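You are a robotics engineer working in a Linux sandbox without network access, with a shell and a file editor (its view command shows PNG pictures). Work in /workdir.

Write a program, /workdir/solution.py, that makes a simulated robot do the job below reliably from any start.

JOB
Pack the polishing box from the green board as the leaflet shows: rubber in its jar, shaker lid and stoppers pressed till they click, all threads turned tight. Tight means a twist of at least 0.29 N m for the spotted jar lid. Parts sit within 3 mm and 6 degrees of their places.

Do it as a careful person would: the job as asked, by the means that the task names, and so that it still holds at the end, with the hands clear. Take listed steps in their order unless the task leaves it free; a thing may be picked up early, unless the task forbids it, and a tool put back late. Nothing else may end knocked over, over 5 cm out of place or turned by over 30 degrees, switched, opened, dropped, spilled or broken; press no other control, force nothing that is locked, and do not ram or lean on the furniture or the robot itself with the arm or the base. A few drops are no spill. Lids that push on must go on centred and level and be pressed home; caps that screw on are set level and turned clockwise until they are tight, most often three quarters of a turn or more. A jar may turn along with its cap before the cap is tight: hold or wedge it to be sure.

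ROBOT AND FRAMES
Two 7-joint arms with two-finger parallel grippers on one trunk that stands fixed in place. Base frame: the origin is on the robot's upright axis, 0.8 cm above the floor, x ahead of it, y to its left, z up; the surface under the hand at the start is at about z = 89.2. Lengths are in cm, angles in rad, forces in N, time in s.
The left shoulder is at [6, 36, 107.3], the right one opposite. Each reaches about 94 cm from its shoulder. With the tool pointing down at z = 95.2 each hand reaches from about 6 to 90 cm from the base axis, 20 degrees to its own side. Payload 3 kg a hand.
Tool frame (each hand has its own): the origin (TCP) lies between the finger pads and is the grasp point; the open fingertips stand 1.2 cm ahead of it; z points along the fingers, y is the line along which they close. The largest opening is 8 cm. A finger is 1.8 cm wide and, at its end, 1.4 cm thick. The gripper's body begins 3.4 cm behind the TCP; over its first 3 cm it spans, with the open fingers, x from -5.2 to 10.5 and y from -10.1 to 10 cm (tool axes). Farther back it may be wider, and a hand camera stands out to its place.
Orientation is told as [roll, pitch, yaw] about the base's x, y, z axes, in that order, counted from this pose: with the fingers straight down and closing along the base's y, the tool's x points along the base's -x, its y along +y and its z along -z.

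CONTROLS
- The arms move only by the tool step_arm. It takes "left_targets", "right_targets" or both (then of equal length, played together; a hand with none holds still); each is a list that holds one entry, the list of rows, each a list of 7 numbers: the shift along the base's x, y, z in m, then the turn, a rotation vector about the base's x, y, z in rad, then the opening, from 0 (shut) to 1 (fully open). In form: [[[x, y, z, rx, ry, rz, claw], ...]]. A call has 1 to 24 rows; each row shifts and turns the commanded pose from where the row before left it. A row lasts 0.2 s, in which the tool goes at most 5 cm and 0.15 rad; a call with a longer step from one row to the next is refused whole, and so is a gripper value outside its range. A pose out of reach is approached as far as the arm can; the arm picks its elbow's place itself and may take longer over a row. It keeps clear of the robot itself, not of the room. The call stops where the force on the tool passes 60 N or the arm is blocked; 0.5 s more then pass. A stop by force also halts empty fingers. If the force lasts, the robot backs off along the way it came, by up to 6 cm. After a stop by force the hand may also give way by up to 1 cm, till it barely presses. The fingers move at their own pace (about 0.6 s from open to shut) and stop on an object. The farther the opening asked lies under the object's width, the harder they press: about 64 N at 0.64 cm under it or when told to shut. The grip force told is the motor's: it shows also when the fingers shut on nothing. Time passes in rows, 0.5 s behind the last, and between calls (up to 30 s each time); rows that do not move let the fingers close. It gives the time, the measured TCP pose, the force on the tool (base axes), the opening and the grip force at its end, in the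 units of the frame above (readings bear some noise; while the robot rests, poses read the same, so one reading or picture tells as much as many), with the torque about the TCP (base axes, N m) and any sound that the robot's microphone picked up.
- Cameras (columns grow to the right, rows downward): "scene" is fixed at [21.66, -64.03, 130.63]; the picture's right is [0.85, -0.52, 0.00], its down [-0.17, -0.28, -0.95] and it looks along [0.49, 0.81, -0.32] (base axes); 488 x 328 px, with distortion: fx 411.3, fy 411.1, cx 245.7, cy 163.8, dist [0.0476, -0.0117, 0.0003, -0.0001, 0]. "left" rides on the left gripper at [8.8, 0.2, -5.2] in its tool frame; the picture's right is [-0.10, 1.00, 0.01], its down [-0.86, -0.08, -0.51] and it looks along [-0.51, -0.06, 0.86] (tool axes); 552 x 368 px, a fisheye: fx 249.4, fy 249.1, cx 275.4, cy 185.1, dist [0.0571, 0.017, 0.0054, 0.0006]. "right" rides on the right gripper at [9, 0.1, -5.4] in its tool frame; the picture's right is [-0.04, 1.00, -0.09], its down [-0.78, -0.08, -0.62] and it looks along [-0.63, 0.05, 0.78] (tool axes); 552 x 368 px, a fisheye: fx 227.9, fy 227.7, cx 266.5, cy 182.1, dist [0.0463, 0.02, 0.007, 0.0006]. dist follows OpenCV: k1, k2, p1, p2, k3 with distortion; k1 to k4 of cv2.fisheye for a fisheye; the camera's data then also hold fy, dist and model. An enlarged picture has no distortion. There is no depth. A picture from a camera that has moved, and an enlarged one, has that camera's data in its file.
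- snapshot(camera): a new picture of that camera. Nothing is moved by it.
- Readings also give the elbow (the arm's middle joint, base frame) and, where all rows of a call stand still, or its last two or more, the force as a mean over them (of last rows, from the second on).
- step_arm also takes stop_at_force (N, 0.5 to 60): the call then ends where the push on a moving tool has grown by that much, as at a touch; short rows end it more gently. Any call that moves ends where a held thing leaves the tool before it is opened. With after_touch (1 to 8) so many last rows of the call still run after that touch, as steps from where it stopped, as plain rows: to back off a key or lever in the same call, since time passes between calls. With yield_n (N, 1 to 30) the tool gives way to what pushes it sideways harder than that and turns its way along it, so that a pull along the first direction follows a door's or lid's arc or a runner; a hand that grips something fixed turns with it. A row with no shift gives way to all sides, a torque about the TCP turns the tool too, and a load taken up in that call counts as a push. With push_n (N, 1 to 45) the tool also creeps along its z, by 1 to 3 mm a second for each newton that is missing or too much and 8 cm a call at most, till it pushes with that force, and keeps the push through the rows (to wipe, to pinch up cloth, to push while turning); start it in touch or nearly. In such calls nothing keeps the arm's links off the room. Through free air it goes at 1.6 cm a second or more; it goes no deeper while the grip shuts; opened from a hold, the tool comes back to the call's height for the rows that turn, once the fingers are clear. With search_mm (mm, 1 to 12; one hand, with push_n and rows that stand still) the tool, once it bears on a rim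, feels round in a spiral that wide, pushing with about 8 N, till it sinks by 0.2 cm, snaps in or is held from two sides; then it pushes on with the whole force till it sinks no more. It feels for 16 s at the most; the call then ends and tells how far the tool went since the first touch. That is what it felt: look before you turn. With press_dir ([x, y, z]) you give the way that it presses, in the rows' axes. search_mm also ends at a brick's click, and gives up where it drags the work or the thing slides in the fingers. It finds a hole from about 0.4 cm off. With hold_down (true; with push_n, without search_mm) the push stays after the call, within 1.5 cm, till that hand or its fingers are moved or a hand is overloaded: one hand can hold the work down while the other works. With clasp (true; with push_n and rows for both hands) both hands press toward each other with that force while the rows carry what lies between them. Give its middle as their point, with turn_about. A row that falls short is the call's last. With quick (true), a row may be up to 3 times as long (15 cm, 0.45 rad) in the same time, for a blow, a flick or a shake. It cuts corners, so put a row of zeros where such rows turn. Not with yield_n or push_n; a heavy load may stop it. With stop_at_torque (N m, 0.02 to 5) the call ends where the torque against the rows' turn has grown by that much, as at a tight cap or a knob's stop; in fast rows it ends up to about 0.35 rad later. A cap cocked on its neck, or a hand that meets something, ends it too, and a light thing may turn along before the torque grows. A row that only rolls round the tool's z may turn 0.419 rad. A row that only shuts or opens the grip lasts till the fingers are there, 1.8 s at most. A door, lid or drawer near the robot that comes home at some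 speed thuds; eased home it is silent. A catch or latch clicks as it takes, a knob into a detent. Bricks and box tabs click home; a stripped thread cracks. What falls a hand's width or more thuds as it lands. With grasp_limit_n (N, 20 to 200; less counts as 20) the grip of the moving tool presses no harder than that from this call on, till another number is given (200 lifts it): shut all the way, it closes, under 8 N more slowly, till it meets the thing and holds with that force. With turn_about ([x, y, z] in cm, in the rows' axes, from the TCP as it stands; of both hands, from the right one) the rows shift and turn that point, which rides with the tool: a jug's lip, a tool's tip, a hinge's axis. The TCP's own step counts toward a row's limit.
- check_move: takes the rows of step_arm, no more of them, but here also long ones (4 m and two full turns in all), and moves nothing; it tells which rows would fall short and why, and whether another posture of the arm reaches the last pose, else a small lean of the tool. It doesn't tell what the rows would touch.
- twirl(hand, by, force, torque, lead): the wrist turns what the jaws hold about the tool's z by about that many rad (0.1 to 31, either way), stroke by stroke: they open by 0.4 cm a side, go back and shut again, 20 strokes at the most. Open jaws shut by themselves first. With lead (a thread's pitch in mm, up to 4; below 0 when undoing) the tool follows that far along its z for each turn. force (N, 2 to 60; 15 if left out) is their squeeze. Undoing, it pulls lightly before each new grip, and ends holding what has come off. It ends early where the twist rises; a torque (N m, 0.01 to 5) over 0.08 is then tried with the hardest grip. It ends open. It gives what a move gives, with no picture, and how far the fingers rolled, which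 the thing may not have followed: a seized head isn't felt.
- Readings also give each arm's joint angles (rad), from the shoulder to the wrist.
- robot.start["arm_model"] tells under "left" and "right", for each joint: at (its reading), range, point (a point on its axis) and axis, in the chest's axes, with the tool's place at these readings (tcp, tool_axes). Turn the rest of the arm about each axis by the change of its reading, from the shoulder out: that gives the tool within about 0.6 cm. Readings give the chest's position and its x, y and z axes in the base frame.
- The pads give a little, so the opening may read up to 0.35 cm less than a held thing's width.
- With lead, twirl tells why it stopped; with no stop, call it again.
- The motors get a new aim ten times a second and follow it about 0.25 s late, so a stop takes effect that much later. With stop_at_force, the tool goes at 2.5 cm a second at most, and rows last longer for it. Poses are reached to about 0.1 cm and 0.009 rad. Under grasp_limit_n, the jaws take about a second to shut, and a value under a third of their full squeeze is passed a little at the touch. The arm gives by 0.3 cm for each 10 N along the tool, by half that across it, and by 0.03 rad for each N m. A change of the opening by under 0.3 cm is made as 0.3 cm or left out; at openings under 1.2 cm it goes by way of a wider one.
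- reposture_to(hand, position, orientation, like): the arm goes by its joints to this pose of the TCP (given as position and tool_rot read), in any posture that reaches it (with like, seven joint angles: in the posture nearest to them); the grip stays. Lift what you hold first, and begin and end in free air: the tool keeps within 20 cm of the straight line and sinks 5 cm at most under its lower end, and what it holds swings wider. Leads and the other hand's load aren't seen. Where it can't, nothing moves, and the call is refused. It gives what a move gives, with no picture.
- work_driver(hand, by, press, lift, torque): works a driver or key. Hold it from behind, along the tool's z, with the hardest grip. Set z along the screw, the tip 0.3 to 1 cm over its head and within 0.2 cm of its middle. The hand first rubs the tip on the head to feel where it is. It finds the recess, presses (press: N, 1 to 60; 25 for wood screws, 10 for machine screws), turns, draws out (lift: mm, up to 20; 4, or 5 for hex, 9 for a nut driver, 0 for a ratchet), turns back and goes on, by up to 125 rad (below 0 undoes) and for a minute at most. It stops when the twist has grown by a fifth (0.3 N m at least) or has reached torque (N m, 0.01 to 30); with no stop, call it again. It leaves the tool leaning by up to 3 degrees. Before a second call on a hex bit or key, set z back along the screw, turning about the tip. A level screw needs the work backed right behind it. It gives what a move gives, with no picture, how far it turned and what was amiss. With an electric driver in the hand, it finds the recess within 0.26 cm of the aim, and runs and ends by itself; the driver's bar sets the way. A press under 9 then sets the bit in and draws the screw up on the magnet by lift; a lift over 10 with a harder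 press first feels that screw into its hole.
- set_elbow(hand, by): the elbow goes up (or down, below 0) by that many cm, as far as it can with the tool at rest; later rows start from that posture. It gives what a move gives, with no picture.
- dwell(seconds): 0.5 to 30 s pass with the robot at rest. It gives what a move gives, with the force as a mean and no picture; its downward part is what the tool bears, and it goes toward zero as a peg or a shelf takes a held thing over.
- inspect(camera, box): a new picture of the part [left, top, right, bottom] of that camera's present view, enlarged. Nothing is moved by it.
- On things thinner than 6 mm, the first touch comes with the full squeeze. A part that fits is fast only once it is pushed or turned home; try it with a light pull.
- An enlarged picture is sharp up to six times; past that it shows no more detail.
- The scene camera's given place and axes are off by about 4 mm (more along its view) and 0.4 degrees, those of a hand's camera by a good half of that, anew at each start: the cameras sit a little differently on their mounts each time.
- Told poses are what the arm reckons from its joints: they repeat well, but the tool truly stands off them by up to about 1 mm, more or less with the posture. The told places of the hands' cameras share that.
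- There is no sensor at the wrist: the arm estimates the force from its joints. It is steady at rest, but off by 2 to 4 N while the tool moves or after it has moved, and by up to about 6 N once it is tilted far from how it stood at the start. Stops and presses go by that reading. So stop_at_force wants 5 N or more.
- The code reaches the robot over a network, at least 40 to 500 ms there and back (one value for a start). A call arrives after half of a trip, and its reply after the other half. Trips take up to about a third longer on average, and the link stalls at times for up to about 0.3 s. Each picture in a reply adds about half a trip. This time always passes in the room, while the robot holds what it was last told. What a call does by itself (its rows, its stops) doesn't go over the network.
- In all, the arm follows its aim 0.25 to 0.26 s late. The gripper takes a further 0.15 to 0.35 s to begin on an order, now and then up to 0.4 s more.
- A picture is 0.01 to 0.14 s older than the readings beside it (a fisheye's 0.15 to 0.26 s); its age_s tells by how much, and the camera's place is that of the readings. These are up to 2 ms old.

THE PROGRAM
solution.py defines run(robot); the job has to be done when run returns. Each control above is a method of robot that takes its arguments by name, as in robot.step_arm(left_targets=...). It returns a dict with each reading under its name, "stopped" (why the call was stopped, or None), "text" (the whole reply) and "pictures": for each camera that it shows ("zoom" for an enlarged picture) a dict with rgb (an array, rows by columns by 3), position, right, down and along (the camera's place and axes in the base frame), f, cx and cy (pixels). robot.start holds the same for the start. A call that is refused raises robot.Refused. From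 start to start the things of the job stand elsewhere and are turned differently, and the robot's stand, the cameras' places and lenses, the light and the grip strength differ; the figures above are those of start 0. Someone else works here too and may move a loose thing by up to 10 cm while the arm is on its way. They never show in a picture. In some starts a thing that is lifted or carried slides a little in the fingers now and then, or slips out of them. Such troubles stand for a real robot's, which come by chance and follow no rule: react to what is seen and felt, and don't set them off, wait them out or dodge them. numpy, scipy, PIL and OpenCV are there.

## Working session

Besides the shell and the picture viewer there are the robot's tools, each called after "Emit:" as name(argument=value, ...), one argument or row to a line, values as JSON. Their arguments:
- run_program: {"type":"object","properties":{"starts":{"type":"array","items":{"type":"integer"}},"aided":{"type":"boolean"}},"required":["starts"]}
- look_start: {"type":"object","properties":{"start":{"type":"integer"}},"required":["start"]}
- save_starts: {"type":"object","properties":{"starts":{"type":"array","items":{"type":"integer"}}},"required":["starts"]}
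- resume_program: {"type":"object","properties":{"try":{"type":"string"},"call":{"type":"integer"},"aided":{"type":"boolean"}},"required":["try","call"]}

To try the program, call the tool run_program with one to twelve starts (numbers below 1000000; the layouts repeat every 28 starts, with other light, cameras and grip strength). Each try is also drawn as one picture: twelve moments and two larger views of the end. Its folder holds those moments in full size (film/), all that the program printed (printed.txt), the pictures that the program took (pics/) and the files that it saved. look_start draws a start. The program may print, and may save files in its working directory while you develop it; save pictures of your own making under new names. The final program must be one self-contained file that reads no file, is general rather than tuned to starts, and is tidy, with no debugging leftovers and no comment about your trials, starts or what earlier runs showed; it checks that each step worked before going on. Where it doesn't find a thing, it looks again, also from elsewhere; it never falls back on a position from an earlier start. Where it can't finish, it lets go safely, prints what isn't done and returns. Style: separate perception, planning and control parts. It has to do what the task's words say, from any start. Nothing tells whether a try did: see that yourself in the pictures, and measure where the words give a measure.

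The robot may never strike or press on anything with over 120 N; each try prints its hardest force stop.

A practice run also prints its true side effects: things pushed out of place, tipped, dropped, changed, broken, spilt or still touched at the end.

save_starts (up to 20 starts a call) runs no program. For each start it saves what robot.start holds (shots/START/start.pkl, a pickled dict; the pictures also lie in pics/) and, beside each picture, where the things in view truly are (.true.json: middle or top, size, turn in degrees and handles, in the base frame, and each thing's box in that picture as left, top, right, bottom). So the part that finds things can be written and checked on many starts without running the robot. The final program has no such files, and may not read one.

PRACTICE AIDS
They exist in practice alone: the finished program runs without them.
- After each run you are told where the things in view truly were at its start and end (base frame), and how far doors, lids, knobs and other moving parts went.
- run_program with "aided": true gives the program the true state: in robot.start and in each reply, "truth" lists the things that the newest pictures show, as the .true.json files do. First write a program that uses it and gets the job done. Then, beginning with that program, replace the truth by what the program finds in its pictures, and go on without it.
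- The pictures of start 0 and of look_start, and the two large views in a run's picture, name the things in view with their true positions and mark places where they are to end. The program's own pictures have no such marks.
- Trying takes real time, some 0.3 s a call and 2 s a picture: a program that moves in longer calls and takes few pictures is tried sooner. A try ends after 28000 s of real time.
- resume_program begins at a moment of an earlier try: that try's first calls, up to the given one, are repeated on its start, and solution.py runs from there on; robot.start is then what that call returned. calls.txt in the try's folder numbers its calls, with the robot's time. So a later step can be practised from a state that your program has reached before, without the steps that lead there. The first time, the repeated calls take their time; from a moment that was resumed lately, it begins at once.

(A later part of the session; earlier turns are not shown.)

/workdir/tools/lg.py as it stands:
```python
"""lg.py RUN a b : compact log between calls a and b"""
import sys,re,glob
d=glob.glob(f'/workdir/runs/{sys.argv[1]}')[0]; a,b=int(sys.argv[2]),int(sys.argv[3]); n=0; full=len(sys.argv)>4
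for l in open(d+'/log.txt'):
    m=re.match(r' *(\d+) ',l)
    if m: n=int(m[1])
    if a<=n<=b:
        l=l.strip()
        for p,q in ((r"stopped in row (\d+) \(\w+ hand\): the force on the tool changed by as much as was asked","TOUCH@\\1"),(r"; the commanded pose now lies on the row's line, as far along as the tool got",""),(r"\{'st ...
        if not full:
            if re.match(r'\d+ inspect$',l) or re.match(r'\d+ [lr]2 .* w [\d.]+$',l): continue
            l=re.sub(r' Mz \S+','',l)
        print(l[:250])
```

```bash
cd /workdir && ./py tools/lg.py 048_start177 400 460 2>&1 | cut -c1-220 | head -120
```

```text
< regard polish bottle: [65.1,-15.66,102.7] tilt 0 err [0,0.04,0.1] tt 1 match 0.89
< sighted_place [0.04,0.05,0]
> lower [65.21,-15.65,103.27]
402 r24 [65.15,-15.69,103.29] [0,0.12,0.53] F [0,0,-1] w 1.96 sf TOUCH@23 polish bottle@[65,-15.7,98.3] y147 t0
< lower True left 0.02
404 r3 [65.16,-15.69,105.33] [0,0.12,0.53] F [-1,-2,-3] w 3.96
< run polish bottle: [65.07,-15.76,98.33] tilt 0 err [-0.03,-0.06,0.03] tt 0
< shows_down True [0.85,0.12]
< confirm polish bottle: [65.07,-15.76,98.33] tilt 0 err [-0.03,-0.06,0.03] tt 0
> advance =========== [polish bottle,spirit bottle,oil bottle] call 406 t 774 cpu 93
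> advance =========== [spirit bottle,oil bottle] call 406 t 774 cpu 93
> run spirit bottle: [64.88,-2.91,97.16] tilt 0 err [-0.02,-0.01,0.06] tt 0 right leans [7,7] w 2.06 at [0.05,0,4.9] cost 0.8 to [61.45,-22.1,98.33] SEAT
408 r9 [64.88,-2.77,107.82] [0,0.13,1.05] F [0,-1,-1] w 5.06
410 r4 [64.94,-2.86,104.46] [0,0.13,1.05] F [0,0,1] w 5.06
412 r14 [64.95,-2.83,102.05] [0,0.13,1.05] F [0,-1,1] w 5.06 sf
413 r3 [64.95,-2.83,102.07] [0,0.13,1.05] F [-1,-1,1] w 1.94 {grasp_limit_n: 45}
< take spirit bottle: [64.92,-2.88,97.12] tilt 0 err [0.02,0.02,0.02] tt 0
414 r4 [64.92,-2.88,103.34] [0,0.13,1.05] F [0,0,-4] w 1.94   spirit bottle@[64.9,-3,98.4] y125 t0
415 r18 [61.47,-22.1,109.1] [0,0.13,0.36] F [0,0,0] w 1.94   spirit bottle@[61.4,-22.1,104.1] y85 t0
< regard spirit bottle: [61.41,-22.13,104.17] tilt 0 err [0.11,-0.03,0.07] tt 0 match 1.03
< sighted_place [0.04,0,0]
417 r5 [61.59,-22.05,107.56] [0,0.13,0.36] F [-1,-1,-2] w 1.94   spirit bottle@[61.5,-22.1,102.6] y85 t0
< regard spirit bottle: [61.53,-22.08,102.63] tilt 0 err [0.03,0.02,0.03] tt 0 match 1.10
< sighted_place [0.03,0.04,0]
> lower [61.54,-22.04,103.26]
419 r24 [61.6,-22.06,103.27] [0,0.13,0.36] F [1,-1,-1] w 1.94 sf TOUCH@23 spirit bottle@[61.5,-22.1,98.3] y86 t0
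< lower True left 0.01
421 r3 [61.57,-22.06,105.28] [0,0.13,0.36] F [1,0,-3] w 3.94
< run spirit bottle: [61.45,-22.1,98.33] tilt 0 err [-0.05,0,0.03] tt 0
< shows_down True [0.85,0.24]
< confirm spirit bottle: [61.45,-22.1,98.33] tilt 0 err [-0.05,0,0.03] tt 0
> advance =========== [spirit bottle,oil bottle] call 423 t 804 cpu 95
> advance =========== [oil bottle] call 423 t 804 cpu 95
> run oil bottle: [49.8,4.68,95.95] tilt 0 err [0,-0.02,0.05] tt 0 right leans [8,7] w 2.06 at [0.05,0,4.9] cost 0.8 to [58.13,-27.92,98.33] SEAT
425 r15 [49.75,4.7,107.88] [0,0.13,0.87] F [1,-1,0] w 5.04
427 r5 [49.79,4.72,103.25] [0,0.13,0.87] F [0,-1,1] w 5.04
429 r14 [49.82,4.74,100.88] [0,0.13,0.87] F [0,-1,1] w 5.04 sf
430 r3 [49.83,4.75,100.86] [0,0.13,0.87] F [-1,0,1] w 2.04 {grasp_limit_n: 45}
< take oil bottle: [49.81,4.71,95.94] tilt 0 err [0.01,0.01,0.04] tt 0
431 r4 [49.84,4.72,102.19] [0,0.13,0.87] F [0,-1,-4] w 2.04   oil bottle@[49.8,4.6,97.2] y141 t0
432 r24 [58.13,-27.99,109.12] [0,0.14,0.35] F [0,-1,-1] w 2.04   oil bottle@[58,-28.1,104.1] y112 t0
< regard oil bottle: [58.07,-28,104.18] tilt 0 err [0.07,0.1,0.08] tt 0 match 0.80
< sighted_place [0.06,0.02,0]
434 r5 [58.22,-27.89,107.51] [0,0.13,0.35] F [1,-2,0] w 2.04   oil bottle@[58.1,-28,102.5] y112 t1
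< regard oil bottle: [58.23,-27.91,102.57] tilt 0 err [0.13,0.09,0.07] tt 1 match 0.87
< sighted_place [0.05,0.03,0]
> lower [58.21,-27.88,103.27]
436 r24 [58.28,-27.9,103.29] [0,0.13,0.35] F [1,-1,0] w 2.04 sf TOUCH@23 oil bottle@[58.2,-28,98.3] y112 t1
< lower True left 0.02
438 r3 [58.21,-27.85,105.23] [0,0.13,0.35] F [0,-1,-2] w 4.04
< run oil bottle: [58.13,-27.92,98.33] tilt 0 err [-0.07,0.08,0.03] tt 0
< shows_down True [0.8,0.36]
< confirm oil bottle: [58.13,-27.92,98.33] tilt 0 err [-0.07,0.08,0.03] tt 0
> advance =========== [oil bottle] call 440 t 838 cpu 98
> advance =========== [stopper of the polish bottle,stopper of the spirit bottle,stopper of the oil bottle] call 440 t 838 cpu 98
441 r16 [37.84,-51.95,122.25] [0.01,0,0] F [1,0,-2] w 4.04
> run stopper: [32.57,-39.54,93.31] tilt 0 err [-0.13,-0.04,0.01] tt 0 left leans [-7,-7] w 2.1 at [-0.05,0,1.3] cost 1.5 to [65.07,-15.76,103.53] SEAT
443 l24 [34.74,-4.42,107.81] [-0.03,-0.07,-0.64] F [0,2,0] w 3.8
444 l17 [32.46,-39.17,107.75] [0,-0.13,-1.05] F [0,0,1] w 3.8   SW31 ez121 q[1,0.9,0.6,0.8,-0.5,1.4,0.3]
445 set_elbow [32.44,-39.16,107.73] SW31 ez121 q[1,0.9,0.6,0.8,-0.5,1.4,0.3]
447 l8 [32.65,-39.63,96.68] [0,-0.13,-1.05] F [-1,0,2] w 3.8   SW28 ez120 q[0.9,1,0.5,1,-0.5,1.2,0.4]
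448 set_elbow [32.84,-39.62,96.72] SW14 ez120 q[1.1,0.9,0.3,1,-0.3,1.1,0.3]
452 l12 [32.55,-39.69,94.34] [-0.06,-0.16,-1.03] F [0,1,2] w 3.8 sf
453 l3 [32.52,-39.69,94.34] [-0.05,-0.16,-1.04] F [0,1,2] w 2.05 {grasp_limit_n: 22}  stopper2@[32.5,-39.7,93.3] y-94 t8
< take stopper: [32.55,-39.8,93.05] tilt 4 err [0.05,-0.1,-0.25] tt 8
454 l6 [32.54,-39.65,97.26] [-0.05,-0.16,-1.04] F [-1,1,1] w 2.05   stopper2@[32.5,-39.7,96.2] y-94 t8
455 l23 [65.05,-15.88,107.95] [-0.01,-0.14,-0.35] F [0,3,1] w 2.05   stopper2@[65.1,-15.9,106.9] y-54 t11
< regard stopper: [65.3,-15.86,106.81] tilt 0 err [0.2,0.04,-0.09] tt 11 match 0.75
< sighted_place [0,0.1,0]
457 l5 [64.83,-15.7,106.25] [0,-0.13,-0.35] F [-1,0,2] w 2.05   stopper2@[64.9,-15.7,105.2] y-54 t11
< regard stopper: [65.07,-15.67,105.11] tilt 0 err [0.17,0.03,-0.09] tt 11 match 0.72
< sighted_place [-0.03,0.1,0]
> lower [64.8,-15.69,104.67]
459 l18 [64.88,-15.69,105.28] [0,-0.13,-0.35] F [-1,2,1] w 2.02 sf TOUCH@12 stopper2@[64.9,-15.7,104.3] y-55 t10
460 l4 [65.08,-15.74,105.13] [0,-0.13,-0.33] F [2,1,9] w 1.98 {push_n: 12,search_mm: 3} went: [0.21,-0.07,-0.14] stopper2@[65,-15.7,104.2] y-56 t14
< lower True left 0.46
```

```bash
cd /workdir && cat src/74_handler.py src/72_lookout.py
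```

```text
class Shifted(Setback):
    """The part lies otherwise than was planned for; the scene already tells how."""


class Handling:
    """One move of one part, as a hand carries it out."""

    def __init__(self, body, scene, move):
        self.body, self.scene, self.move, self.part = body, scene, move, move.part
        self.hand = body.choose(move.reaches[0].hand)
        self.relief = Relief(scene, self.part)
        self.bumped = False

    def is_possible(self):
        """Whether the fingers' ways in and out are free, and the arm agrees that it gets to pick and place."""
        hand, (pick, place) = self.hand, (reach.tool for reach in self.move.reaches[:2])
        for reach in self.move.reaches[:2]:
            way = [reach.tool.shifted(height * retreat_of(reach.tool)) for height in (0.6, 1.2, 2.0, 3.0)]
            if self.relief.room(hand.model, *stack(way), reach.opening).min() < LEAST_ROOM:
                return False
        up, across, down = self.body.way(hand, pick)
        lift, over, lower = route(hand.model, self.relief, pick, place, self.laden(pick.inverse() * self.part.pose))
        return hand.reaches(up + across, down[-2:] + lift[-1:], over, lower)

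    def laden(self, held):
        return np.vstack([self.hand.cloud, held.apply(self.part.kind.shape.skin[::15])])

    def approach(self, more):
        """Hovers over the part, having checked on the way how it lies; gives the tool's pose at the part.

        The jaws open by up to more beyond the planned opening.
        """
        hand, part, reach = self.hand, self.part, self.move.reaches[0]
        planned, back = part.pose, retreat_of(reach.tool)
        height = planned.apply(part.kind.shape.skin)[:, 2].max() + 2.4 - reach.tool.p[2]
        hand.opening = widest_opening(self.relief, reach.tool, reach.opening, more)
        up, across, down = self.body.way(hand, reach.tool.shifted(height * back))
        views = []
        for poses, radius in ((up + across, 12), (down, 7)):
            hand.go(poses, rest=2)
            views.append(hand.picture(planned.p, radius))
            pose = Finder(self.scene, part, views, True).recheck()
            if pose is None:
                part.mishaps += (reach.tool,)
                raise Setback(f"the {part.kind.name} is not where it was")
        part.pose = Pose(pose.p, part.kind.shape.aligned(pose.R, planned.R))
        centred = part.pose * planned.inverse() * reach.tool
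        for share in (0, 0.5, 1) if part.pose.is_near(planned, 0.8, 0.3) else ():
            tool = centred.toward(reach.tool, share)
            way = stack([tool.shifted(rise * back) for rise in steps(0, height, 1)])
            best = widest_opening(self.relief, tool, reach.opening, more)
            opening = best if best < hand.opening - JAW_STEP else hand.opening
            room = min(*self.relief.room(hand.model, *way, opening), hand.model.postures(*way).spare[0])
            if room >= 0 and tool.is_near(centred, 0.13, 0.07):
                if opening < hand.opening:
                    hand.open(opening)
                hand.settle(tool.shifted(height * back), 0.08)
                return tool
        raise Shifted(f"the {part.kind.name} has shifted")


class Drag(Handling):
    """Slides the part along, with the shut fingertips on its top."""

    def run(self):
        hand, (start, end) = self.hand, (reach.tool for reach in self.move.reaches)
        gap = norm(self.approach(0.0).p - hand.pose.p)
        self.bumped = hand.feel(-(gap + 0.6) * Z, gap) > 0.15
        if self.bumped:
            push = np.clip(hand.force[2] + 8, 5, 14)
            hand.follow([end.shifted(hand.aim.p - start.p)], 0.4, push_n=push, press_dir=[0, 0, -1])
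        hand.follow([hand.aim.shifted(Z)], 0.5)
        self.body.rise(hand)


class Carry(Handling):
    """Takes the part, brings it to its seat and lets go; held is its pose in the tool's frame."""

    held = None

    def run(self):
        self.take()
        self.body.heard_click()
        self.part.carries += 1
        try:
            self.bring(self.move.seat, self.move.reaches[1].tool)
        except Setback:
            self.part.mishaps += (self.move.reaches[1].tool,)
            if self.holds():
                self.set_aside()
            raise

    def holds(self):
        return self.hand.opening == 0 and -0.6 < self.hand.width - self.move.grasp.width < 0.35

    def check_hold(self):
        if not self.holds():
            raise Setback(f"the {self.part.kind.name} slipped out")

    def take(self):
        hand, part = self.hand, self.part
        tool = self.approach(2.4)
        shift = tool.p - hand.pose.p
        if hand.feel(shift, 1.1, norm(shift)) < 0.3:
            self.held = squared(part.kind.shape, hand.pose.inverse() * part.pose, self.move.grasp)
            hand.grip(part.kind.squeeze)
        if not self.holds():
            part.mishaps += (tool,)
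            self.release()
            raise Setback(f"the {part.kind.name} was missed")

    def regard(self, target, radius):
        """Measures how the part lies between the pads, in a picture that also shows the target."""
        self.check_hold()
        view = self.hand.picture(target, radius)
        self.held = Finder(self.scene, self.part, [view], True).in_hand(self.held, self.bumped)
        return view

    def haul(self, poses, stride=2.5):
        try:
            self.hand.go(poses, stride, 2)
        finally:
            self.part.pose = self.hand.pose * self.held
            self.check_hold()

    def tool_for(self, pose, like):
        """The tool pose, turned about as like is, that puts the held part at this pose."""
        return Pose(pose.p, self.part.kind.shape.aligned(pose.R, like.R @ self.held.R)) * self.held.inverse()

    def bring(self, seat, place):
        """Lifts the part, carries it over the seat, lowers it in and lets go."""
        hand, above = self.hand, (seat.depth + 0.9) * Z
        self.haul(route(hand.model, self.relief, hand.aim, place, self.laden(self.held))[0], 1.0)
        hover = self.tool_for(seat.pose, place).shifted(above + 1.5 * Z)
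        _, across, down = route(hand.model, self.relief, hand.aim, hover, self.laden(self.held))
        self.haul(across + down)
        for search_mm in (3, 5, 6, 4):
            place = self.aim(seat, above)
            if self.lower(seat, place, search_mm):
                self.part.pose = Pose(seat.pose.p, place.R @ self.held.R) if seat.step is None else seat.pose
                return self.release()
            self.bumped = True
            self.haul([hand.aim.shifted((place.p[2] - hand.pose.p[2] + 0.5) * Z + above)], 0.5)
        raise Setback(f"the {self.part.kind.name} did not go into its place")

    def aim(self, seat, above):
        """Brings the part to hover over the seat, as one picture shows both; gives the tool's pose at the seat."""
        hand = self.hand
        for _ in range(4):
            view = self.regard(self.part.pose.p - 0.4 * self.part.kind.shape.height * Z, 8)
            place = self.tool_for(sighted_place(self.scene, seat, view), hand.pose)
            room = self.relief.room(hand.model, *stack([place.shifted(above)]), hand.width)[0]
            if room < -0.2 or not place.is_near(hand.pose, np.inf, 0.35):
                raise Setback(f"the {self.part.kind.name} has turned in the fingers")
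            steady = place.shifted(above).is_near(hand.pose, 0.2, 0.04)
            hand.settle(place.shifted(above))
            self.part.pose = hand.pose * self.held
            if steady:
                break
        return place

    def lower(self, seat, place, search_mm):
        """Lowers the part by feel, searching round where it catches; tells whether it bears at the right depth."""
        hand = self.hand
        if self.part.kind.soft and seat.step:
            stop = self.relief.finger_sinkage(*stack([place]), hand.width + 2 * GAP, 0.25)[0, 0] + 0.15
            return hand.feel((place.p[2] + np.clip(stop, 0, seat.short) - hand.pose.p[2]) * Z, 0.9) < 1
        left, highest = hand.pose.p[2] - place.p[2], seat.short + (min((seat.depth - seat.short) / 2, 0.6) or 0.6)
        leeway = 0.5 if seat.step and seat.step.host else 1.5
        if hand.feel(-(left + leeway + 0.3) * Z, left - seat.depth, left - seat.short, left + 0.4) < 0.15:
            return False
        for _ in range(2 if seat.depth else 0):
            caught = hand.pose.p[2]
            if caught - place.p[2] > highest:
                self.bumped = True
                hand.push(12, search_mm=search_mm)
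            if caught - hand.pose.p[2] < 0.2:
                break
        off = hand.pose.p - place.p
        return hand.clicked or (-leeway < off[2] < highest and norm(off[:2]) < leeway)

    def release(self):
        hand = self.hand
        if hand.opening == 0:
            hand.open(widest_opening(self.relief, hand.pose, min(hand.width + 2 * GAP, WIDEST), 1.4))
        hand.follow([hand.aim.shifted(2 * retreat_of(hand.aim))], 0.7)
        self.body.rise(hand)

    def set_aside(self):
        """Puts the held part down wherever that can be done, or else back where it was."""
        hand = self.hand
        planner = Planner(self.scene, {hand.name: hand.model}, self.part, [Grasp(self.held.inverse(), hand.width, 0)])
        pick = self.move.reaches[0].tool
        try:
            self.bring(*planner.unloading(hand.name) or (Seat(pick * self.held, short=1.0), pick))
        finally:
            if self.holds():
                hand.feel(-CRUISE * Z)
                self.release()


class Lookout:
    """Carries the cameras about and keeps the scene up to date."""

    OUTSKIRTS = [(-26, 2), (26, -2), (0, -16), (36, -20), (-36, -16), (38, 18), (-34, 20), (0, 4)]

    def __init__(self, body, scene):
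        self.body, self.scene = body, scene

    def survey(self, pictures):
        """Finds the box, how the cameras sit and what lies about."""
        first = self.spot_box([View(picture) for picture in pictures.values()])
        self.feel_deck(first)
        self.take_stock([self.adjust_camera(name) for name in sorted(HANDS, key=lambda name: name != first.name)])

    def survey_again(self):
        self.follow_box()
        self.take_stock([self.view_side(name) for name in HANDS])

    def take_stock(self, areas):
        """Finds the leaflet, the loose parts and all other things afresh, from views of these areas."""
        scene, views, doubtful = self.scene, sum(areas, []), []
        scene.leaflet = find_leaflet(views, scene.leaflet) or scene.leaflet
        for part in scene.loose:
            part.pose = None
        for part in scene.loose:
            score, pose = Finder(scene, part, views).search()
            part.pose = pose if score > FAINT else None
            doubtful += [part] * bool(score < SURE)
        for part in doubtful:
            self.locate(part)
        scene.clutter = np.vstack([find_clutter(scene, views) for views in areas])

    def spot_box(self, wide):
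        """Finds the box roughly, from other places too if need be; gives the hand that saw it."""
        for name, across in ((None, 0), ("right", -10), ("left", 10), ("right", -40), ("left", 40)):
            if name:
                hand = self.body.choose(name)
                hand.go(sum(self.body.way(hand, Pose([50, across, 130], DOWN)), []), rest=2)
                wide.append(hand.wide_picture())
            guess = find_baize(wide, BOARD_HEIGHT)
            if guess:
                self.scene.place_box(guess)
                hand = self.body.choose(self.body.nearest(guess.p))
                box = find_box(self.view_box(hand, -0.2, 33), guess)
                if box:
                    self.scene.place_box(box)
                    return hand
        raise Setback("the box was not found")

    def feel_deck(self, hand):
        """Finds the box's height by touching its deck."""
        box = self.scene.box
        spot = box.apply([-2 * hand.model.side, 0, DECK + TIP + 2])
        hover = Pose(spot, tool_axes(0 * Z, heading_of(spot - hand.model.shoulder)))
        hand.go(sum(self.body.way(hand, hover), []), rest=1)
        if hand.feel(-4 * Z, 1.2, 2, 2.8) < 0.3:
            raise Setback("the deck of the box was not felt")
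        self.scene.place_box(Pose([*box.p[:2], hand.pose.p[2] - TIP - DECK], box.R))

    def adjust_camera(self, name):
        """Finds how this hand's camera sits and how it tints things; gives its views of its side of the board."""
        hand = self.body.choose(name)
        of_box = [self.view_box(hand, *angle) for angle in ((1.1, 33), (-0.2, 26), (-1.5, 30), (-2.8, 34))]
        views = self.view_side(name)
        hand.lens_offset, box = calibrate(of_box + views, self.scene.box)
        self.scene.place_box(box)
        hand.gains = white_balance(of_box + views, self.scene.leaflet)
        for view in views:
            view.pose, view.gains = view.told * hand.lens_offset, hand.gains
        return views

    def view_side(self, name):
        side = self.body.arms[name].side
        return self.view_area(self.scene.board.apply([-26 * side, 2 * side, 0]), name)

    def view_box(self, hand, spin, distance):
        middle = self.scene.box.apply(DECK * Z)
        heading = heading_of(middle - hand.model.shoulder)
        axes = tool_axes(-0.15 * level(heading + np.pi / 2), heading + hand.model.side * spin)
        return self.body.look(hand, middle, 14, distance, axes @ GAZE, axes)

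    def follow_box(self):
        """Finds box, board and leaflet anew after they may have been pushed."""
        scene, hand = self.scene, self.body.working
        for spin in (-0.2, 1.1, -1.5):
            box = track_frame(scene, scene.box, box_edges(scene, 0.15), self.view_box(hand, spin, 33))
            wide = hand.picture(scene.board.p, 34)
            board = track_frame(scene, scene.board, board_edges(0.15), wide)
            if box and board:
                scene.leaflet = find_leaflet([wide], scene.leaflet) or scene.leaflet
                return scene.shift(board, box)
        raise Setback("the box was lost from sight")

    def view_area(self, middle, name=None, radius=23, distance=42):
        """Three views of an area from different directions."""
        hand = self.body.choose(name or self.body.nearest(middle))
        sights = np.array([[0, 0, -1], [0.42, 0.25, -1], [-0.2, 0.5, -1]]) * [hand.model.side, 1, 1]
        return [self.body.look(hand, middle, radius, distance, self.scene.board.R @ sight) for sight in sights]

    def examine(self, part, place):
        """Looks for the part closely at this place; gives the best match and its pose."""
        return Finder(self.scene, part, self.view_area(place, None, 13, 30)).search()

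    def sightings(self, part):
        """Close looks for the part: where it was last, round there, then all over the table."""
        last = [] if part.pose is None else [np.r_[part.pose.p[:2], self.scene.ground(part.pose.p[None]) + 1]]
        yield from (self.examine(part, place) for place in last)
        for middle in last + [self.scene.board.apply([*place, 0]) for place in self.OUTSKIRTS]:
            score, pose = Finder(self.scene, part, self.view_area(middle)).search()
            if score > FAINT:
                yield self.examine(part, pose.p)

    def locate(self, part):
        """Finds the part anew: at the first sighting that is likely enough after its mishaps, else at the best one."""
        best = FAINT, None
        for sighting in self.sightings(part):
            best = max(best, sighting, key=lambda pair: pair[0])
            if best[0] > min(LIKELY + 0.07 * len(part.mishaps), SURE):
                break
        if best[1] is None:
            raise Setback(f"the {part.kind.name} was not found")
        self.scene.place_part(part, best[1])

    def confirm(self, part, depth):
        """Checks by eye that a part that was felt to go into its seat, by depth, is there; else finds where it is."""
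        hand = self.body.working
        if Finder(self.scene, part, [hand.picture(part.pose.p, 8)], True).shows_down(depth):
            return
        views = self.view_area(part.pose.p, hand.name, 13, 30)
        if not Finder(self.scene, part, views, True).shows_down(depth):
            score, pose = Finder(self.scene, part, views).search()
            part.pose = pose if score > LIKELY else part.pose

    def review(self):
        """Looks the box over; a part that has left its place counts as not packed."""
        scene = self.scene
        views = self.view_area(scene.box.apply(DECK * Z), self.body.working.name, 17, 36)
        covered = [RUBBER] + [step.host for step in scene.done]
        for part, step in [(part, part.packed) for part in scene.parts if part.packed and part.kind not in covered]:
            if not Finder(scene, part, views, True).shows_down(2 * step.depth, FAINT):
                part.packed = None
                self.locate(part)
                part.packed = step if scene.is_seated(step, part.pose) else None
```

```bash
cd /workdir && cat src/70_hand.py src/25_kit.py
```

```text
# ======================================================================================
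# Control
# ======================================================================================

class Setback(Exception):
    """A step did not go as planned; the caller looks again and retries."""


SAG = 1.2


class Hand:
    """Drives one arm and its camera."""

    def __init__(self, robot, readings, name):
        self.robot, self.readings, self.name = robot, readings, name
        self.model = ArmModel(robot.start["arm_model"][name], np.array(readings["chest position"]))
        self.lens = View(robot.start["pictures"][name])
        self.mount = self.pose.inverse() * self.lens.told
        self.lens_offset, self.gains = Pose(), np.ones(3)
        self.aim, self.opening = self.pose, min(self.width, WIDEST)
        self.home = Pose(self.model.shoulder + [32, 16 * self.model.side, 15], DOWN)
        self.first_joints, self.clicked = self.reading("joint angles"), False

    def reading(self, key):
        return np.array(self.readings[f"{self.name}_{key}"], float)

    @property
    def pose(self):
        return Pose(self.reading("position"), Rotation.from_euler("xyz", self.reading("tool_rot")).as_matrix() @ DOWN)

    @property
    def force(self):
        return self.reading("ft_force")

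    @property
    def twist(self):
        return -self.reading("moment") @ self.pose.axis

    @property
    def width(self):
        return float(self.reading("grip_width"))

    @property
    def sag(self):
        return self.model.sag(self.pose, self.reading("elbow"))

    @property
    def is_parked(self):
        return self.pose.is_near(self.home, 2, 0.2)

    @property
    def cloud(self):
        return np.vstack([BODY_CLOUD, cloud_of(finger_boxes(self.width) + finger_boxes(self.opening), 1.0)])

    def order(self, control, **arguments):
        """Calls one of the robot's controls and takes over the readings."""
        try:
            reply = getattr(self.robot, control)(**arguments)
        except self.robot.Refused as refusal:
            raise Setback(f"the robot refused an order ({refusal})") from refusal
        self.readings.update(reply)
        return reply

    def raise_elbow(self):
        """Brings the elbow, which wanders as the arm moves, back up to where the plans take it to be."""
        joints = self.reading("joint angles")
        if joints[3] < self.model.straight - 0.05:
            self.reposture(joints + np.array([0, -0.4, 0, 0.8, 0, -0.4, 0]))
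        if self.sag > SAG:
            self.order("set_elbow", hand=self.name, by=float(self.sag))

    def reposture(self, joints):
        """Brings the arm as near to these joint angles as the tool's pose allows; the tool swings about on the way."""
        self.order("reposture_to", hand=self.name, position=self.reading("position").tolist(),
                   orientation=self.reading("tool_rot").tolist(), like=joints.tolist())
        self.aim = self.pose

    def rows(self, poses):
        """The rows that lead from the commanded pose through these poses."""
        return [[*((b.p - a.p) / 100).tolist(), *rotvec_of(b.R @ a.R.T).tolist(), float(self.opening / WIDEST)]
                for a, b in zip([self.aim] + poses, poses)]

    def reaches(self, *legs):
        """Whether the arm can go along these runs of poses from where it is."""
        legs = [leg for leg in legs if leg]
        poses = [pose for leg in legs for pose in leg[::-int(np.ceil(len(leg) / (24 // len(legs))))][::-1]]
        try:
            reply = self.robot.check_move(**{f"{self.name}_targets": [self.rows(poses)]})
        except self.robot.Refused:
            return False
        return "every row is in reach" in reply["text"]

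    def send(self, poses, **options):
        """Plays up to 24 poses, one a row; tells whether they ran through."""
        reply = self.order("step_arm", **{f"{self.name}_targets": [self.rows(poses)]}, **options)
        self.clicked |= bool(re.search(r"heard:.*(click|snap)", reply["text"]))
        self.aim = self.pose if reply["stopped"] or "push_n" in options else poses[-1]
        unloaded = norm(self.force) < 8
        if unloaded and not self.aim.is_near(self.pose, 0.35, 0.03):
            self.aim = self.pose
        return not reply["stopped"] and ("out of reach" not in reply["text"] or poses[-1].is_near(self.pose, 0.6, 0.06))

    def follow(self, poses, stride=4.0, rest=0, **options):
        """Goes through the poses, by at most stride cm a row, then rests for so many rows."""
        fine = []
        for a, b in zip([self.aim] + poses, poses):
            count = max(norm(b.p - a.p) / stride, norm(rotvec_of(b.R @ a.R.T)) / 0.148, 1)
            fine += [a.toward(b, t) for t in steps(0, 1, 1 / count)[1:]]
        fine += fine[-1:] * rest
        return all(self.send(fine[i:i + 24], **options) for i in range(0, len(fine), 24))

    def go(self, poses, stride=4.0, rest=0):
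        """Goes through free air."""
        arrived = self.follow(poses, stride, rest) and norm(self.force) < 2.3 * TOUCH
        self.raise_elbow()
        if not arrived:
            raise Setback(f"the {self.name} arm stopped on its way")

    def settle(self, target, within=0.05):
        """Trims the commanded pose till the measured one lies on the target; its height matters less."""
        for gain in (1.0, 0.8, 0.6, 0.6):
            if self.pose.is_near(target, 0.2, 0.013) and norm((target.p - self.pose.p)[:2]) < within:
                return
            trimmed = self.aim.turned(target.R @ self.pose.R.T).shifted(target.p - self.pose.p)
            self.go([self.aim.toward(trimmed, gain)], 0.5, 1)

    def feel(self, shift, *contacts):
        """Goes by this shift unless it touches something, slowly where that is likely; tells how much is left."""
        way, length, start, marks = unit(shift), norm(shift), self.pose, [0.0]
        while marks[-1] < length:
            wary = any(-0.7 < marks[-1] - at < 0.35 for at in contacts)
            marks.append(min(marks[-1] + (0.12 if wary else 0.4), length))
        self.follow([self.aim.shifted(mark * way) for mark in marks[1:]], stop_at_force=TOUCH)
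        return length - (self.pose.p - start.p) @ way

    def push(self, force, rows=4, **options):
        """Pushes straight down."""
        return self.send([self.aim] * rows, push_n=force, press_dir=[0, 0, -1], **options)

    def bear(self, force, lowest):
        """Eases the push on what the hand holds to this force, by the arm's give, unless it sinks below lowest."""
        for _ in range(8):
            lacking = force + self.force
            if norm(lacking) > 3.5 and self.pose.p[2] > lowest:
                self.send([self.aim.shifted(min(0.035 * norm(lacking), 0.7) * unit(lacking))] * 2)

    def open(self, opening):
        self.opening = min(opening, WIDEST)
        self.send([self.aim] * 2)

    def grip(self, force):
        self.opening = 0.0
        self.send([self.aim] * 3, grasp_limit_n=force)

    def picture(self, target, radius):
        """An enlarged picture of the ball round the target."""
        camera = self.pose * self.mount
        centre, distance = self.lens.project(target, camera), norm(target - camera.p)
        half = max(self.lens.focal[0] * np.arctan(radius / distance), 46)
        centre = centre.clip(half / 2, self.lens.size - half / 2)
        low, high = np.maximum(centre - half, 0), np.minimum(centre + half, self.lens.size)
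        reply = self.robot.inspect(camera=self.name, box=[int(v) for v in (*low, *high)])
        view = View(reply["pictures"]["zoom"], self.name, None, self.width, distance)
        view.tool, view.pose = view.told * self.mount.inverse(), view.told * self.lens_offset
        view.gains = self.gains
        return view

    def wide_picture(self):
        return View(self.robot.snapshot(camera=self.name)["pictures"][self.name], self.name, self.pose, self.width)


class Body:
    """Both arms: one works while the other waits aside."""

    def __init__(self, robot, scene):
        self.scene, readings = scene, dict(robot.start)
        self.hands = {name: Hand(robot, readings, name) for name in HANDS}
        self.arms = {name: hand.model for name, hand in self.hands.items()}

    @property
    def working(self):
        return min(self.hands.values(), key=lambda hand: hand.is_parked)

    def heard_click(self):
        """Whether something has clicked since this was last asked."""
        heard = any(hand.clicked for hand in self.hands.values())
        for hand in self.hands.values():
            hand.clicked = False
        return heard

    def airspace(self):
        """The relief that an empty hand keeps above: higher than any part, wherever that may be."""
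        return Relief(self.scene, floor=CRUISE)

    def way(self, hand, end):
        return route(hand.model, self.airspace(), hand.aim, end, hand.cloud)

    def rise(self, hand):
        hand.follow(self.way(hand, hand.aim)[0], 2.0)
        hand.raise_elbow()

    def park(self, hand):
        if not hand.is_parked:
            hand.go(sum(self.way(hand, hand.home), []))

    def choose(self, name):
        """Gives this hand the table to itself."""
        for other in set(HANDS) - {name}:
            self.park(self.hands[other])
        hand = self.hands[name]
        if hand.sag > 2 * SAG:
            self.park(hand)
            with suppress(Setback):
                hand.reposture(hand.first_joints)
        return hand

    def nearest(self, point):
        return min(HANDS, key=lambda name: norm(point - self.arms[name].shoulder))

    def look(self, hand, target, radius, distance, sight, like=None):
        """Goes to where the hand sees the target about along sight, and takes a picture."""
        hand.opening, insist = 0.0, 0.25 if like is None else 2.0
        like = hand.aim.R if like is None else like
        for pose in viewpoints(hand.model, hand.mount, self.airspace(), target, distance, sight, like, insist)[:30:2]:
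            legs = self.way(hand, pose)
            if hand.reaches(*legs):
                hand.go(sum(legs, []), rest=2)
                return hand.picture(target, radius)
        raise Setback(f"the {hand.name} hand finds no place to look from")


# The box and the board. Places are given in the box's frame: the origin lies under its
# middle on the board, x runs along the row of bottles toward the brush, y from the front
# to that row. The board's frame is the box's as it stands at first.

BOARD_HEIGHT = 91.0
TABLE, DECK, CRUISE = -1.2, 4.6, 13.0
BOX_SIZE = (24.2, 16.6, 5.0)
BAIZE_SIZE = (56.4, 24.4)
LEAFLET = Easel(42.0, 15.1, 26.5, 19.3)


@dataclass(eq=False)
class Level:
    """A level circle (one size) or rectangle (two sizes) at some height, sunk below rim if a hole."""
    centre: tuple
    size: tuple
    height: float
    rim: float = DECK

    def covers(self, places):
        if len(self.size) == 1:
            return norm(places - self.centre) < self.size[0] / 2
        return (abs(places - self.centre) < np.divide(self.size, 2)).all(-1)

    def edge(self, height, spacing):
        return loop_points(np.array([*self.centre, height]), self.size, spacing)


BOARD, BAIZE = Level((0.0, 0.2), (58.0, 26.0), 0.0, TABLE), Level((0.0, 0.2), BAIZE_SIZE, 0.0, 0.0)
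RACKS = [Level((19.5, -8.8), (12.0, 3.2), 1.4, 0.0), Level((-25.5, -8.8), (3.6, 3.6), 2.6, 0.0)]
WALLS, INSET = Level((0.0, 0.0), BOX_SIZE[:2], BOX_SIZE[2], 0.0), Level((0.0, 0.0), (22.6, 15.0), DECK, BOX_SIZE[2])
TERRACES = [BOARD, BAIZE, *RACKS, WALLS, INSET]
RACK_HOLES = [*(Level((x, -8.8), (1.2,), 0.4, 1.4) for x in (15.5, 19.5, 23.5)),
              Level((-25.5, -8.8), (1.05,), 0.1, 2.6)]
POCKETS = {
    "polish bottle": Level((-7.8, 4.4), (4.76,), 1.2),
    "spirit bottle": Level((-0.5, 4.4), (4.16,), 1.2),
    "oil bottle": Level((6.2, 4.4), (3.56,), 1.2),
    "brush": Level((10.2, 4.8), (1.0,), 1.25),
    "shellac stick": Level((10.2, 0.4), (1.44, 1.44), 1.6),
    "jar": Level((-7.2, -3.8), (5.96,), 2.2),
    "shaker": Level((-0.3, -4.2), (3.66,), 2.6),
    "cork block": Level((7.2, -4.4), (6.76, 2.76), 2.4),
}
HOLES = [*RACK_HOLES, *POCKETS.values()]
OF_BOARD = {BOARD, BAIZE, *RACKS, *RACK_HOLES}


# The loose parts. A part's own z points up when it is packed. Paints are ranges of hue
# (degrees), saturation and brightness, in a light that gives paper the tint PAPER.

LINE = True
PAPER = np.array([1.03, 0.99, 0.98])
PAINTS = {
    "amber": ((17, 38), (0.56, 1.0), (140, 255)),
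    "black": ((0, 360), (0.0, 0.15), (15, 95)),
    "blue": ((205, 245), (0.45, 1.0), (50, 255)),
    "brass": ((20, 45), (0.5, 1.0), (35, 150)),
    "bristle": ((5, 38), (0.22, 0.48), (30, 85)),
    "brown": ((5, 26), (0.48, 0.8), (55, 185)),
    "cloth": ((-20, 40), (0.1, 0.5), (10, 56)),
    "cork": ((22, 40), (0.34, 0.55), (85, 240)),
    "cream": ((10, 80), (0.04, 0.3), (140, 255)),
    "frill": ((-10, 28), (0.22, 0.6), (70, 220)),
    "handle": ((5, 26), (0.6, 1.0), (55, 220)),
    "red": ((-32, 6), (0.45, 1.0), (70, 255)),
    "spotted": ((-32, 6), (0.35, 1.0), (70, 255)),
    "tin": ((0, 360), (0.0, 0.15), (62, 255)),
    "yellow": ((28, 56), (0.5, 1.0), (55, 255)),
}


@dataclass
class Grasp:
    """The tool's pose in a part's frame, the width between the pads and how poor the hold is."""
    tool: Pose
    width: float
    cost: float


@dataclass
class Band:
    """A stretch of even width that the pads can close on, along y, with z as its length.

    span, and the heights that the pads' middle may take, count from the part's foot. The pads
    may also stand aside by the offsets; flat is the half width of a level face.
    """
    width: float
    span: tuple
    heights: tuple
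    offsets: tuple = (0.0,)
    flat: float = 0.0
    cost: float = 0.0
    frame: Pose = None


class Kind:
    """One sort of part: its solid, what shows of it, how it can lie and how it can be held."""

    def __init__(self, name, shape, bands, tilts=(0, 90), look=None, clarity=0.65, squeeze=45, soft=False):
        self.name, self.shape, self.bands, self.look, self.clarity = name, shape, bands, look or shape, clarity
        self.squeeze, self.soft = squeeze, soft
        self.rests = [turn(np.radians(tilt) * X) for tilt in tilts]

    @property
    def safe_rests(self):
        """The ways in which the part may be put down: lying, or upright if it is not slender."""
        stands = self.shape.height < 6 * self.shape.radius
        return [rest for rest in self.rests if abs(rest[2, 2]) < 0.1 or (stands and rest[2, 2] > 0.9)]

    @cached_property
    def grasps(self):
        grasps, skin, pitches = [], self.shape.skin[::5], np.radians(np.arange(-180, 180, 7.5))
        for band in self.bands:
            frame = band.frame or Pose(-self.shape.height / 2 * Z)
            face = grid(steps(-band.flat, band.flat, 0.1), [0], steps(*band.span, 0.05))
            boxes = np.array(HAND_BOXES + finger_boxes(band.width + 0.2)) + 0.07 * np.array([[-1], [1]])
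            for height, offset, pitch in itertools.product(band.heights, band.offsets, pitches):
                axes = turn(pitch * Y) @ DOWN
                tool = Pose(height * Z + np.copysign(offset, pitch) * X - PAD_MIDDLE * axes[:, 2], axes)
                touched = face[(abs(tool.local(face) - PAD_MIDDLE * Z) < PAD_HALF).all(1)]
                contact = min(norm(np.ptp(touched, axis=0)), 1.7) if len(touched) else 0
                points = (frame * tool).local(skin)[:, None]
                if contact > 0.5 and not ((points > boxes[:, 0]) & (points < boxes[:, 1])).all(-1).any():
                    grasps.append(Grasp(frame * tool, band.width, band.cost + 0.8 / contact + 0.4 * offset))
        return grasps


def bottle(name, r, paint):
    return Kind(name, Lathe([(0, 0), (r - 0.17, 0, paint), (r, 0.17, paint), (r, 2.4, paint), (r, 6.0, ""),
                             (r, 6.4, paint), (0.95, 8.0, paint), (0.95, 8.5, paint), (1.03, 8.6, paint),
                             (1.03, 9.8, paint), (0.58, 9.8, paint, LINE), (0.58, 8.2, ""), (0, 8.2, "")]),
                [Band(2.06, (8.6, 9.8), (9.2, 9.45)), Band(2 * r, (0.2, 6.4), (3.5, 5.6, 6.2), cost=0.2),
                 Band(2 * r, (0.2, 6.4), (1.2,), cost=1.0)])


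def lid(name, r, height, paint, side, top, heights, clarity):
    return Kind(name, Lathe([(0, 0), (r - 0.2, 0, paint, LINE), (r, 0, paint), (r, height - 0.1, side),
                             (r - 0.05, height, paint, LINE), (0, height, top)]),
                [Band(2 * r, (0, height), (*heights, *(height - h for h in heights)), (0.0, 0.45))],
                tilts=(0, 180, 90), clarity=clarity)


JAR = Kind("jar", Lathe([(0, 0), (2.9, 0, ""), (2.9, 3.6, ""), (2.5, 5.0, ""), (2.8, 5.35, ""), (2.5, 5.5, ""),
                         (2.5, 6.8, ""), (0, 6.8, "")]),
           [Band(5.0, (5.6, 6.8), (6.6, 6.9)), Band(5.8, (0.2, 3.6), (2.8,), cost=0.5)],
           look=Lathe([(2.5, 5.3), (2.82, 5.3, "red"), (2.82, 5.4, "red"), (2.5, 5.5, "red"), (2.5, 5.25, "red"),
                       (2.6, 5.25, "")], height=6.8))
RUBBER = Kind("rubber", Lathe([(0, 0), (1.5, 0, ""), (1.65, 1.0, ""), (1.38, 2.8, ""), (1.38, 5.4, ""), (0, 5.4, "")]),
              [Band(2.76, (3.0, 5.4), (4.5, 4.8))],
              look=Lathe([(0, 0), (1.45, 0, "cloth"), (1.62, 0.3, "cloth"), (1.65, 1.2, "cloth"), (1.45, 2.4, "cloth"),
                          (1.0, 3.9, "cloth"), (1.55, 4.8, "frill"), (1.55, 5.1, "frill"), (0, 4.9, "frill")],
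                         height=5.4),
              clarity=0.37, squeeze=25, soft=True)
JAR_LID = lid("spotted jar lid", 2.8, 1.4, "red", "red", "spotted", (1.1, 1.3, 1.5), 0.6)
SHAKER = Kind("shaker", Lathe([(0, 0), (1.57, 0, "tin"), (1.75, 0.22, ""), (1.75, 3.4, "yellow"), (1.75, 3.7, "tin"),
                               (1.57, 3.7, "tin"), (1.57, 4.3, "tin"), (1.5, 4.4, "tin"), (0, 4.4, "tin")]),
              [Band(3.5, (0, 3.7), (3.4, 3.75))], squeeze=32)
SHAKER_LID = lid("shaker lid", 1.85, 1.1, "tin", "", "tin", (1.05, 1.25, 1.42), 0.7)
STICK = Kind("shellac stick", Brick((1.3, 1.3, 6.0), 0.05, "amber"),
             [Band(1.3, (0, 6), (5.0, 5.5, 5.9), (0.0, 0.45, 0.8), 0.65),
              Band(1.3, (0, 6), (3.5, 4.8, 6.0), (0.95,), 0.65),
              Band(6.0, (-0.65, 0.65), (0.45, 0.95), flat=0.65, frame=Pose(R=turn(np.pi / 2 * X)))], tilts=(90, 0))
BLOCK = Kind("cork block", Brick((6.6, 2.6, 4.4), 0.2, "cork"),
             [Band(2.6, (0.2, 4.2), (3.5, 3.8, 4.1), (0.0, 2.0), 3.1),
              Band(6.6, (0.2, 4.2), (3.8, 4.15), (0.0, 0.3), 1.1, 0.4, Pose(-2.2 * Z, turn(np.pi / 2 * Z))),
              Band(4.4, (-1.1, 1.1), (0.3,), (0.0, 2.0), 3.1, 0.4, Pose(R=turn(np.pi / 2 * X)))])
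BLOCK.rests.append(turn(np.pi / 2 * Y))
POLISH = bottle("polish bottle", 2.3, "brown")
SPIRIT = bottle("spirit bottle", 2.0, "blue")
OIL = bottle("oil bottle", 1.7, "cream")
STOPPER = Kind("stopper", Lathe([(0, 0), (0.43, 0, "cork"), (0.55, 0.15, "cork"), (0.55, 1.0, "cork", LINE),
                                 (1.05, 1.0, "black", LINE), (1.05, 2.08, "black"), (0.98, 2.2, "black", LINE),
                                 (0, 2.2, "black")]),
               [Band(2.1, (1.0, 2.15), (0.75, 1.1, 1.6, 2.05, 2.3), (0.0, 0.4))],
               tilts=(0, 180, 90, 60), clarity=0.6, squeeze=22)
BRUSH = Kind("brush", Lathe([(0, 0), (0.42, 0, "handle"), (0.45, 3.8, "handle"), (0.65, 5.5, "handle"),
                             (0.65, 8.3, "handle"), (0.68, 8.35, ""), (0.68, 9.5, "brass"), (0.9, 10.7, "bristle"),
                             (0.3, 12.4, "bristle"), (0, 12.4, "bristle")]),
             [Band(1.33, (5.5, 9.5), (6.6, 7.6, 8.4, 8.85), (0.0, 0.4, 0.8))])


@dataclass(eq=False)
class Step:
    """One step of the leaflet: a part goes into a pocket, or onto the part that stands there.

    foot is the height of the part's foot above the pocket's floor, depth how far it slides
    in, and short how far above its place it may be let go.
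    """
    kind: Kind
    host: Kind = None
    foot: float = 0.0
    depth: float = None
    short: float = 0.0
    finish: str = None

    def __post_init__(self):
        self.pocket = POCKETS[(self.host or self.kind).name]
        self.depth = self.depth or DECK - self.pocket.height
        self.name = self.kind.name + (f" of the {self.host.name}" if self.kind is STOPPER else "")
        self.place = Pose([*self.pocket.centre, self.pocket.height + self.foot + self.kind.shape.height / 2])

    @cached_property
    def top(self):
        """The level top of the part once it is packed."""
        shape = self.kind.shape
        size = np.ptp(shape.skin[shape.skin[:, 2] > shape.height / 2 - 0.01, :2], axis=0)
        height = self.place.p[2] + shape.height / 2
        return Level(self.pocket.centre, size[:1] if isinstance(shape, Lathe) else size, height)


GROUPS = [
    [Step(JAR)],
    [Step(RUBBER, JAR, 0.33, 6.5, 3.4)],
    [Step(JAR_LID, JAR, 6.08, 0.72, finish="screw")],
    [Step(SHAKER)],
    [Step(SHAKER_LID, SHAKER, 3.85, 0.55, 0.15, "press")],
    [Step(STICK)],
    [Step(BLOCK)],
    [Step(kind) for kind in (POLISH, SPIRIT, OIL)],
    [Step(STOPPER, kind, 9.0, 0.8, 0.25, "press") for kind in (POLISH, SPIRIT, OIL)],
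    [Step(BRUSH)],
]
STEPS = [step for group in GROUPS for step in group]
```

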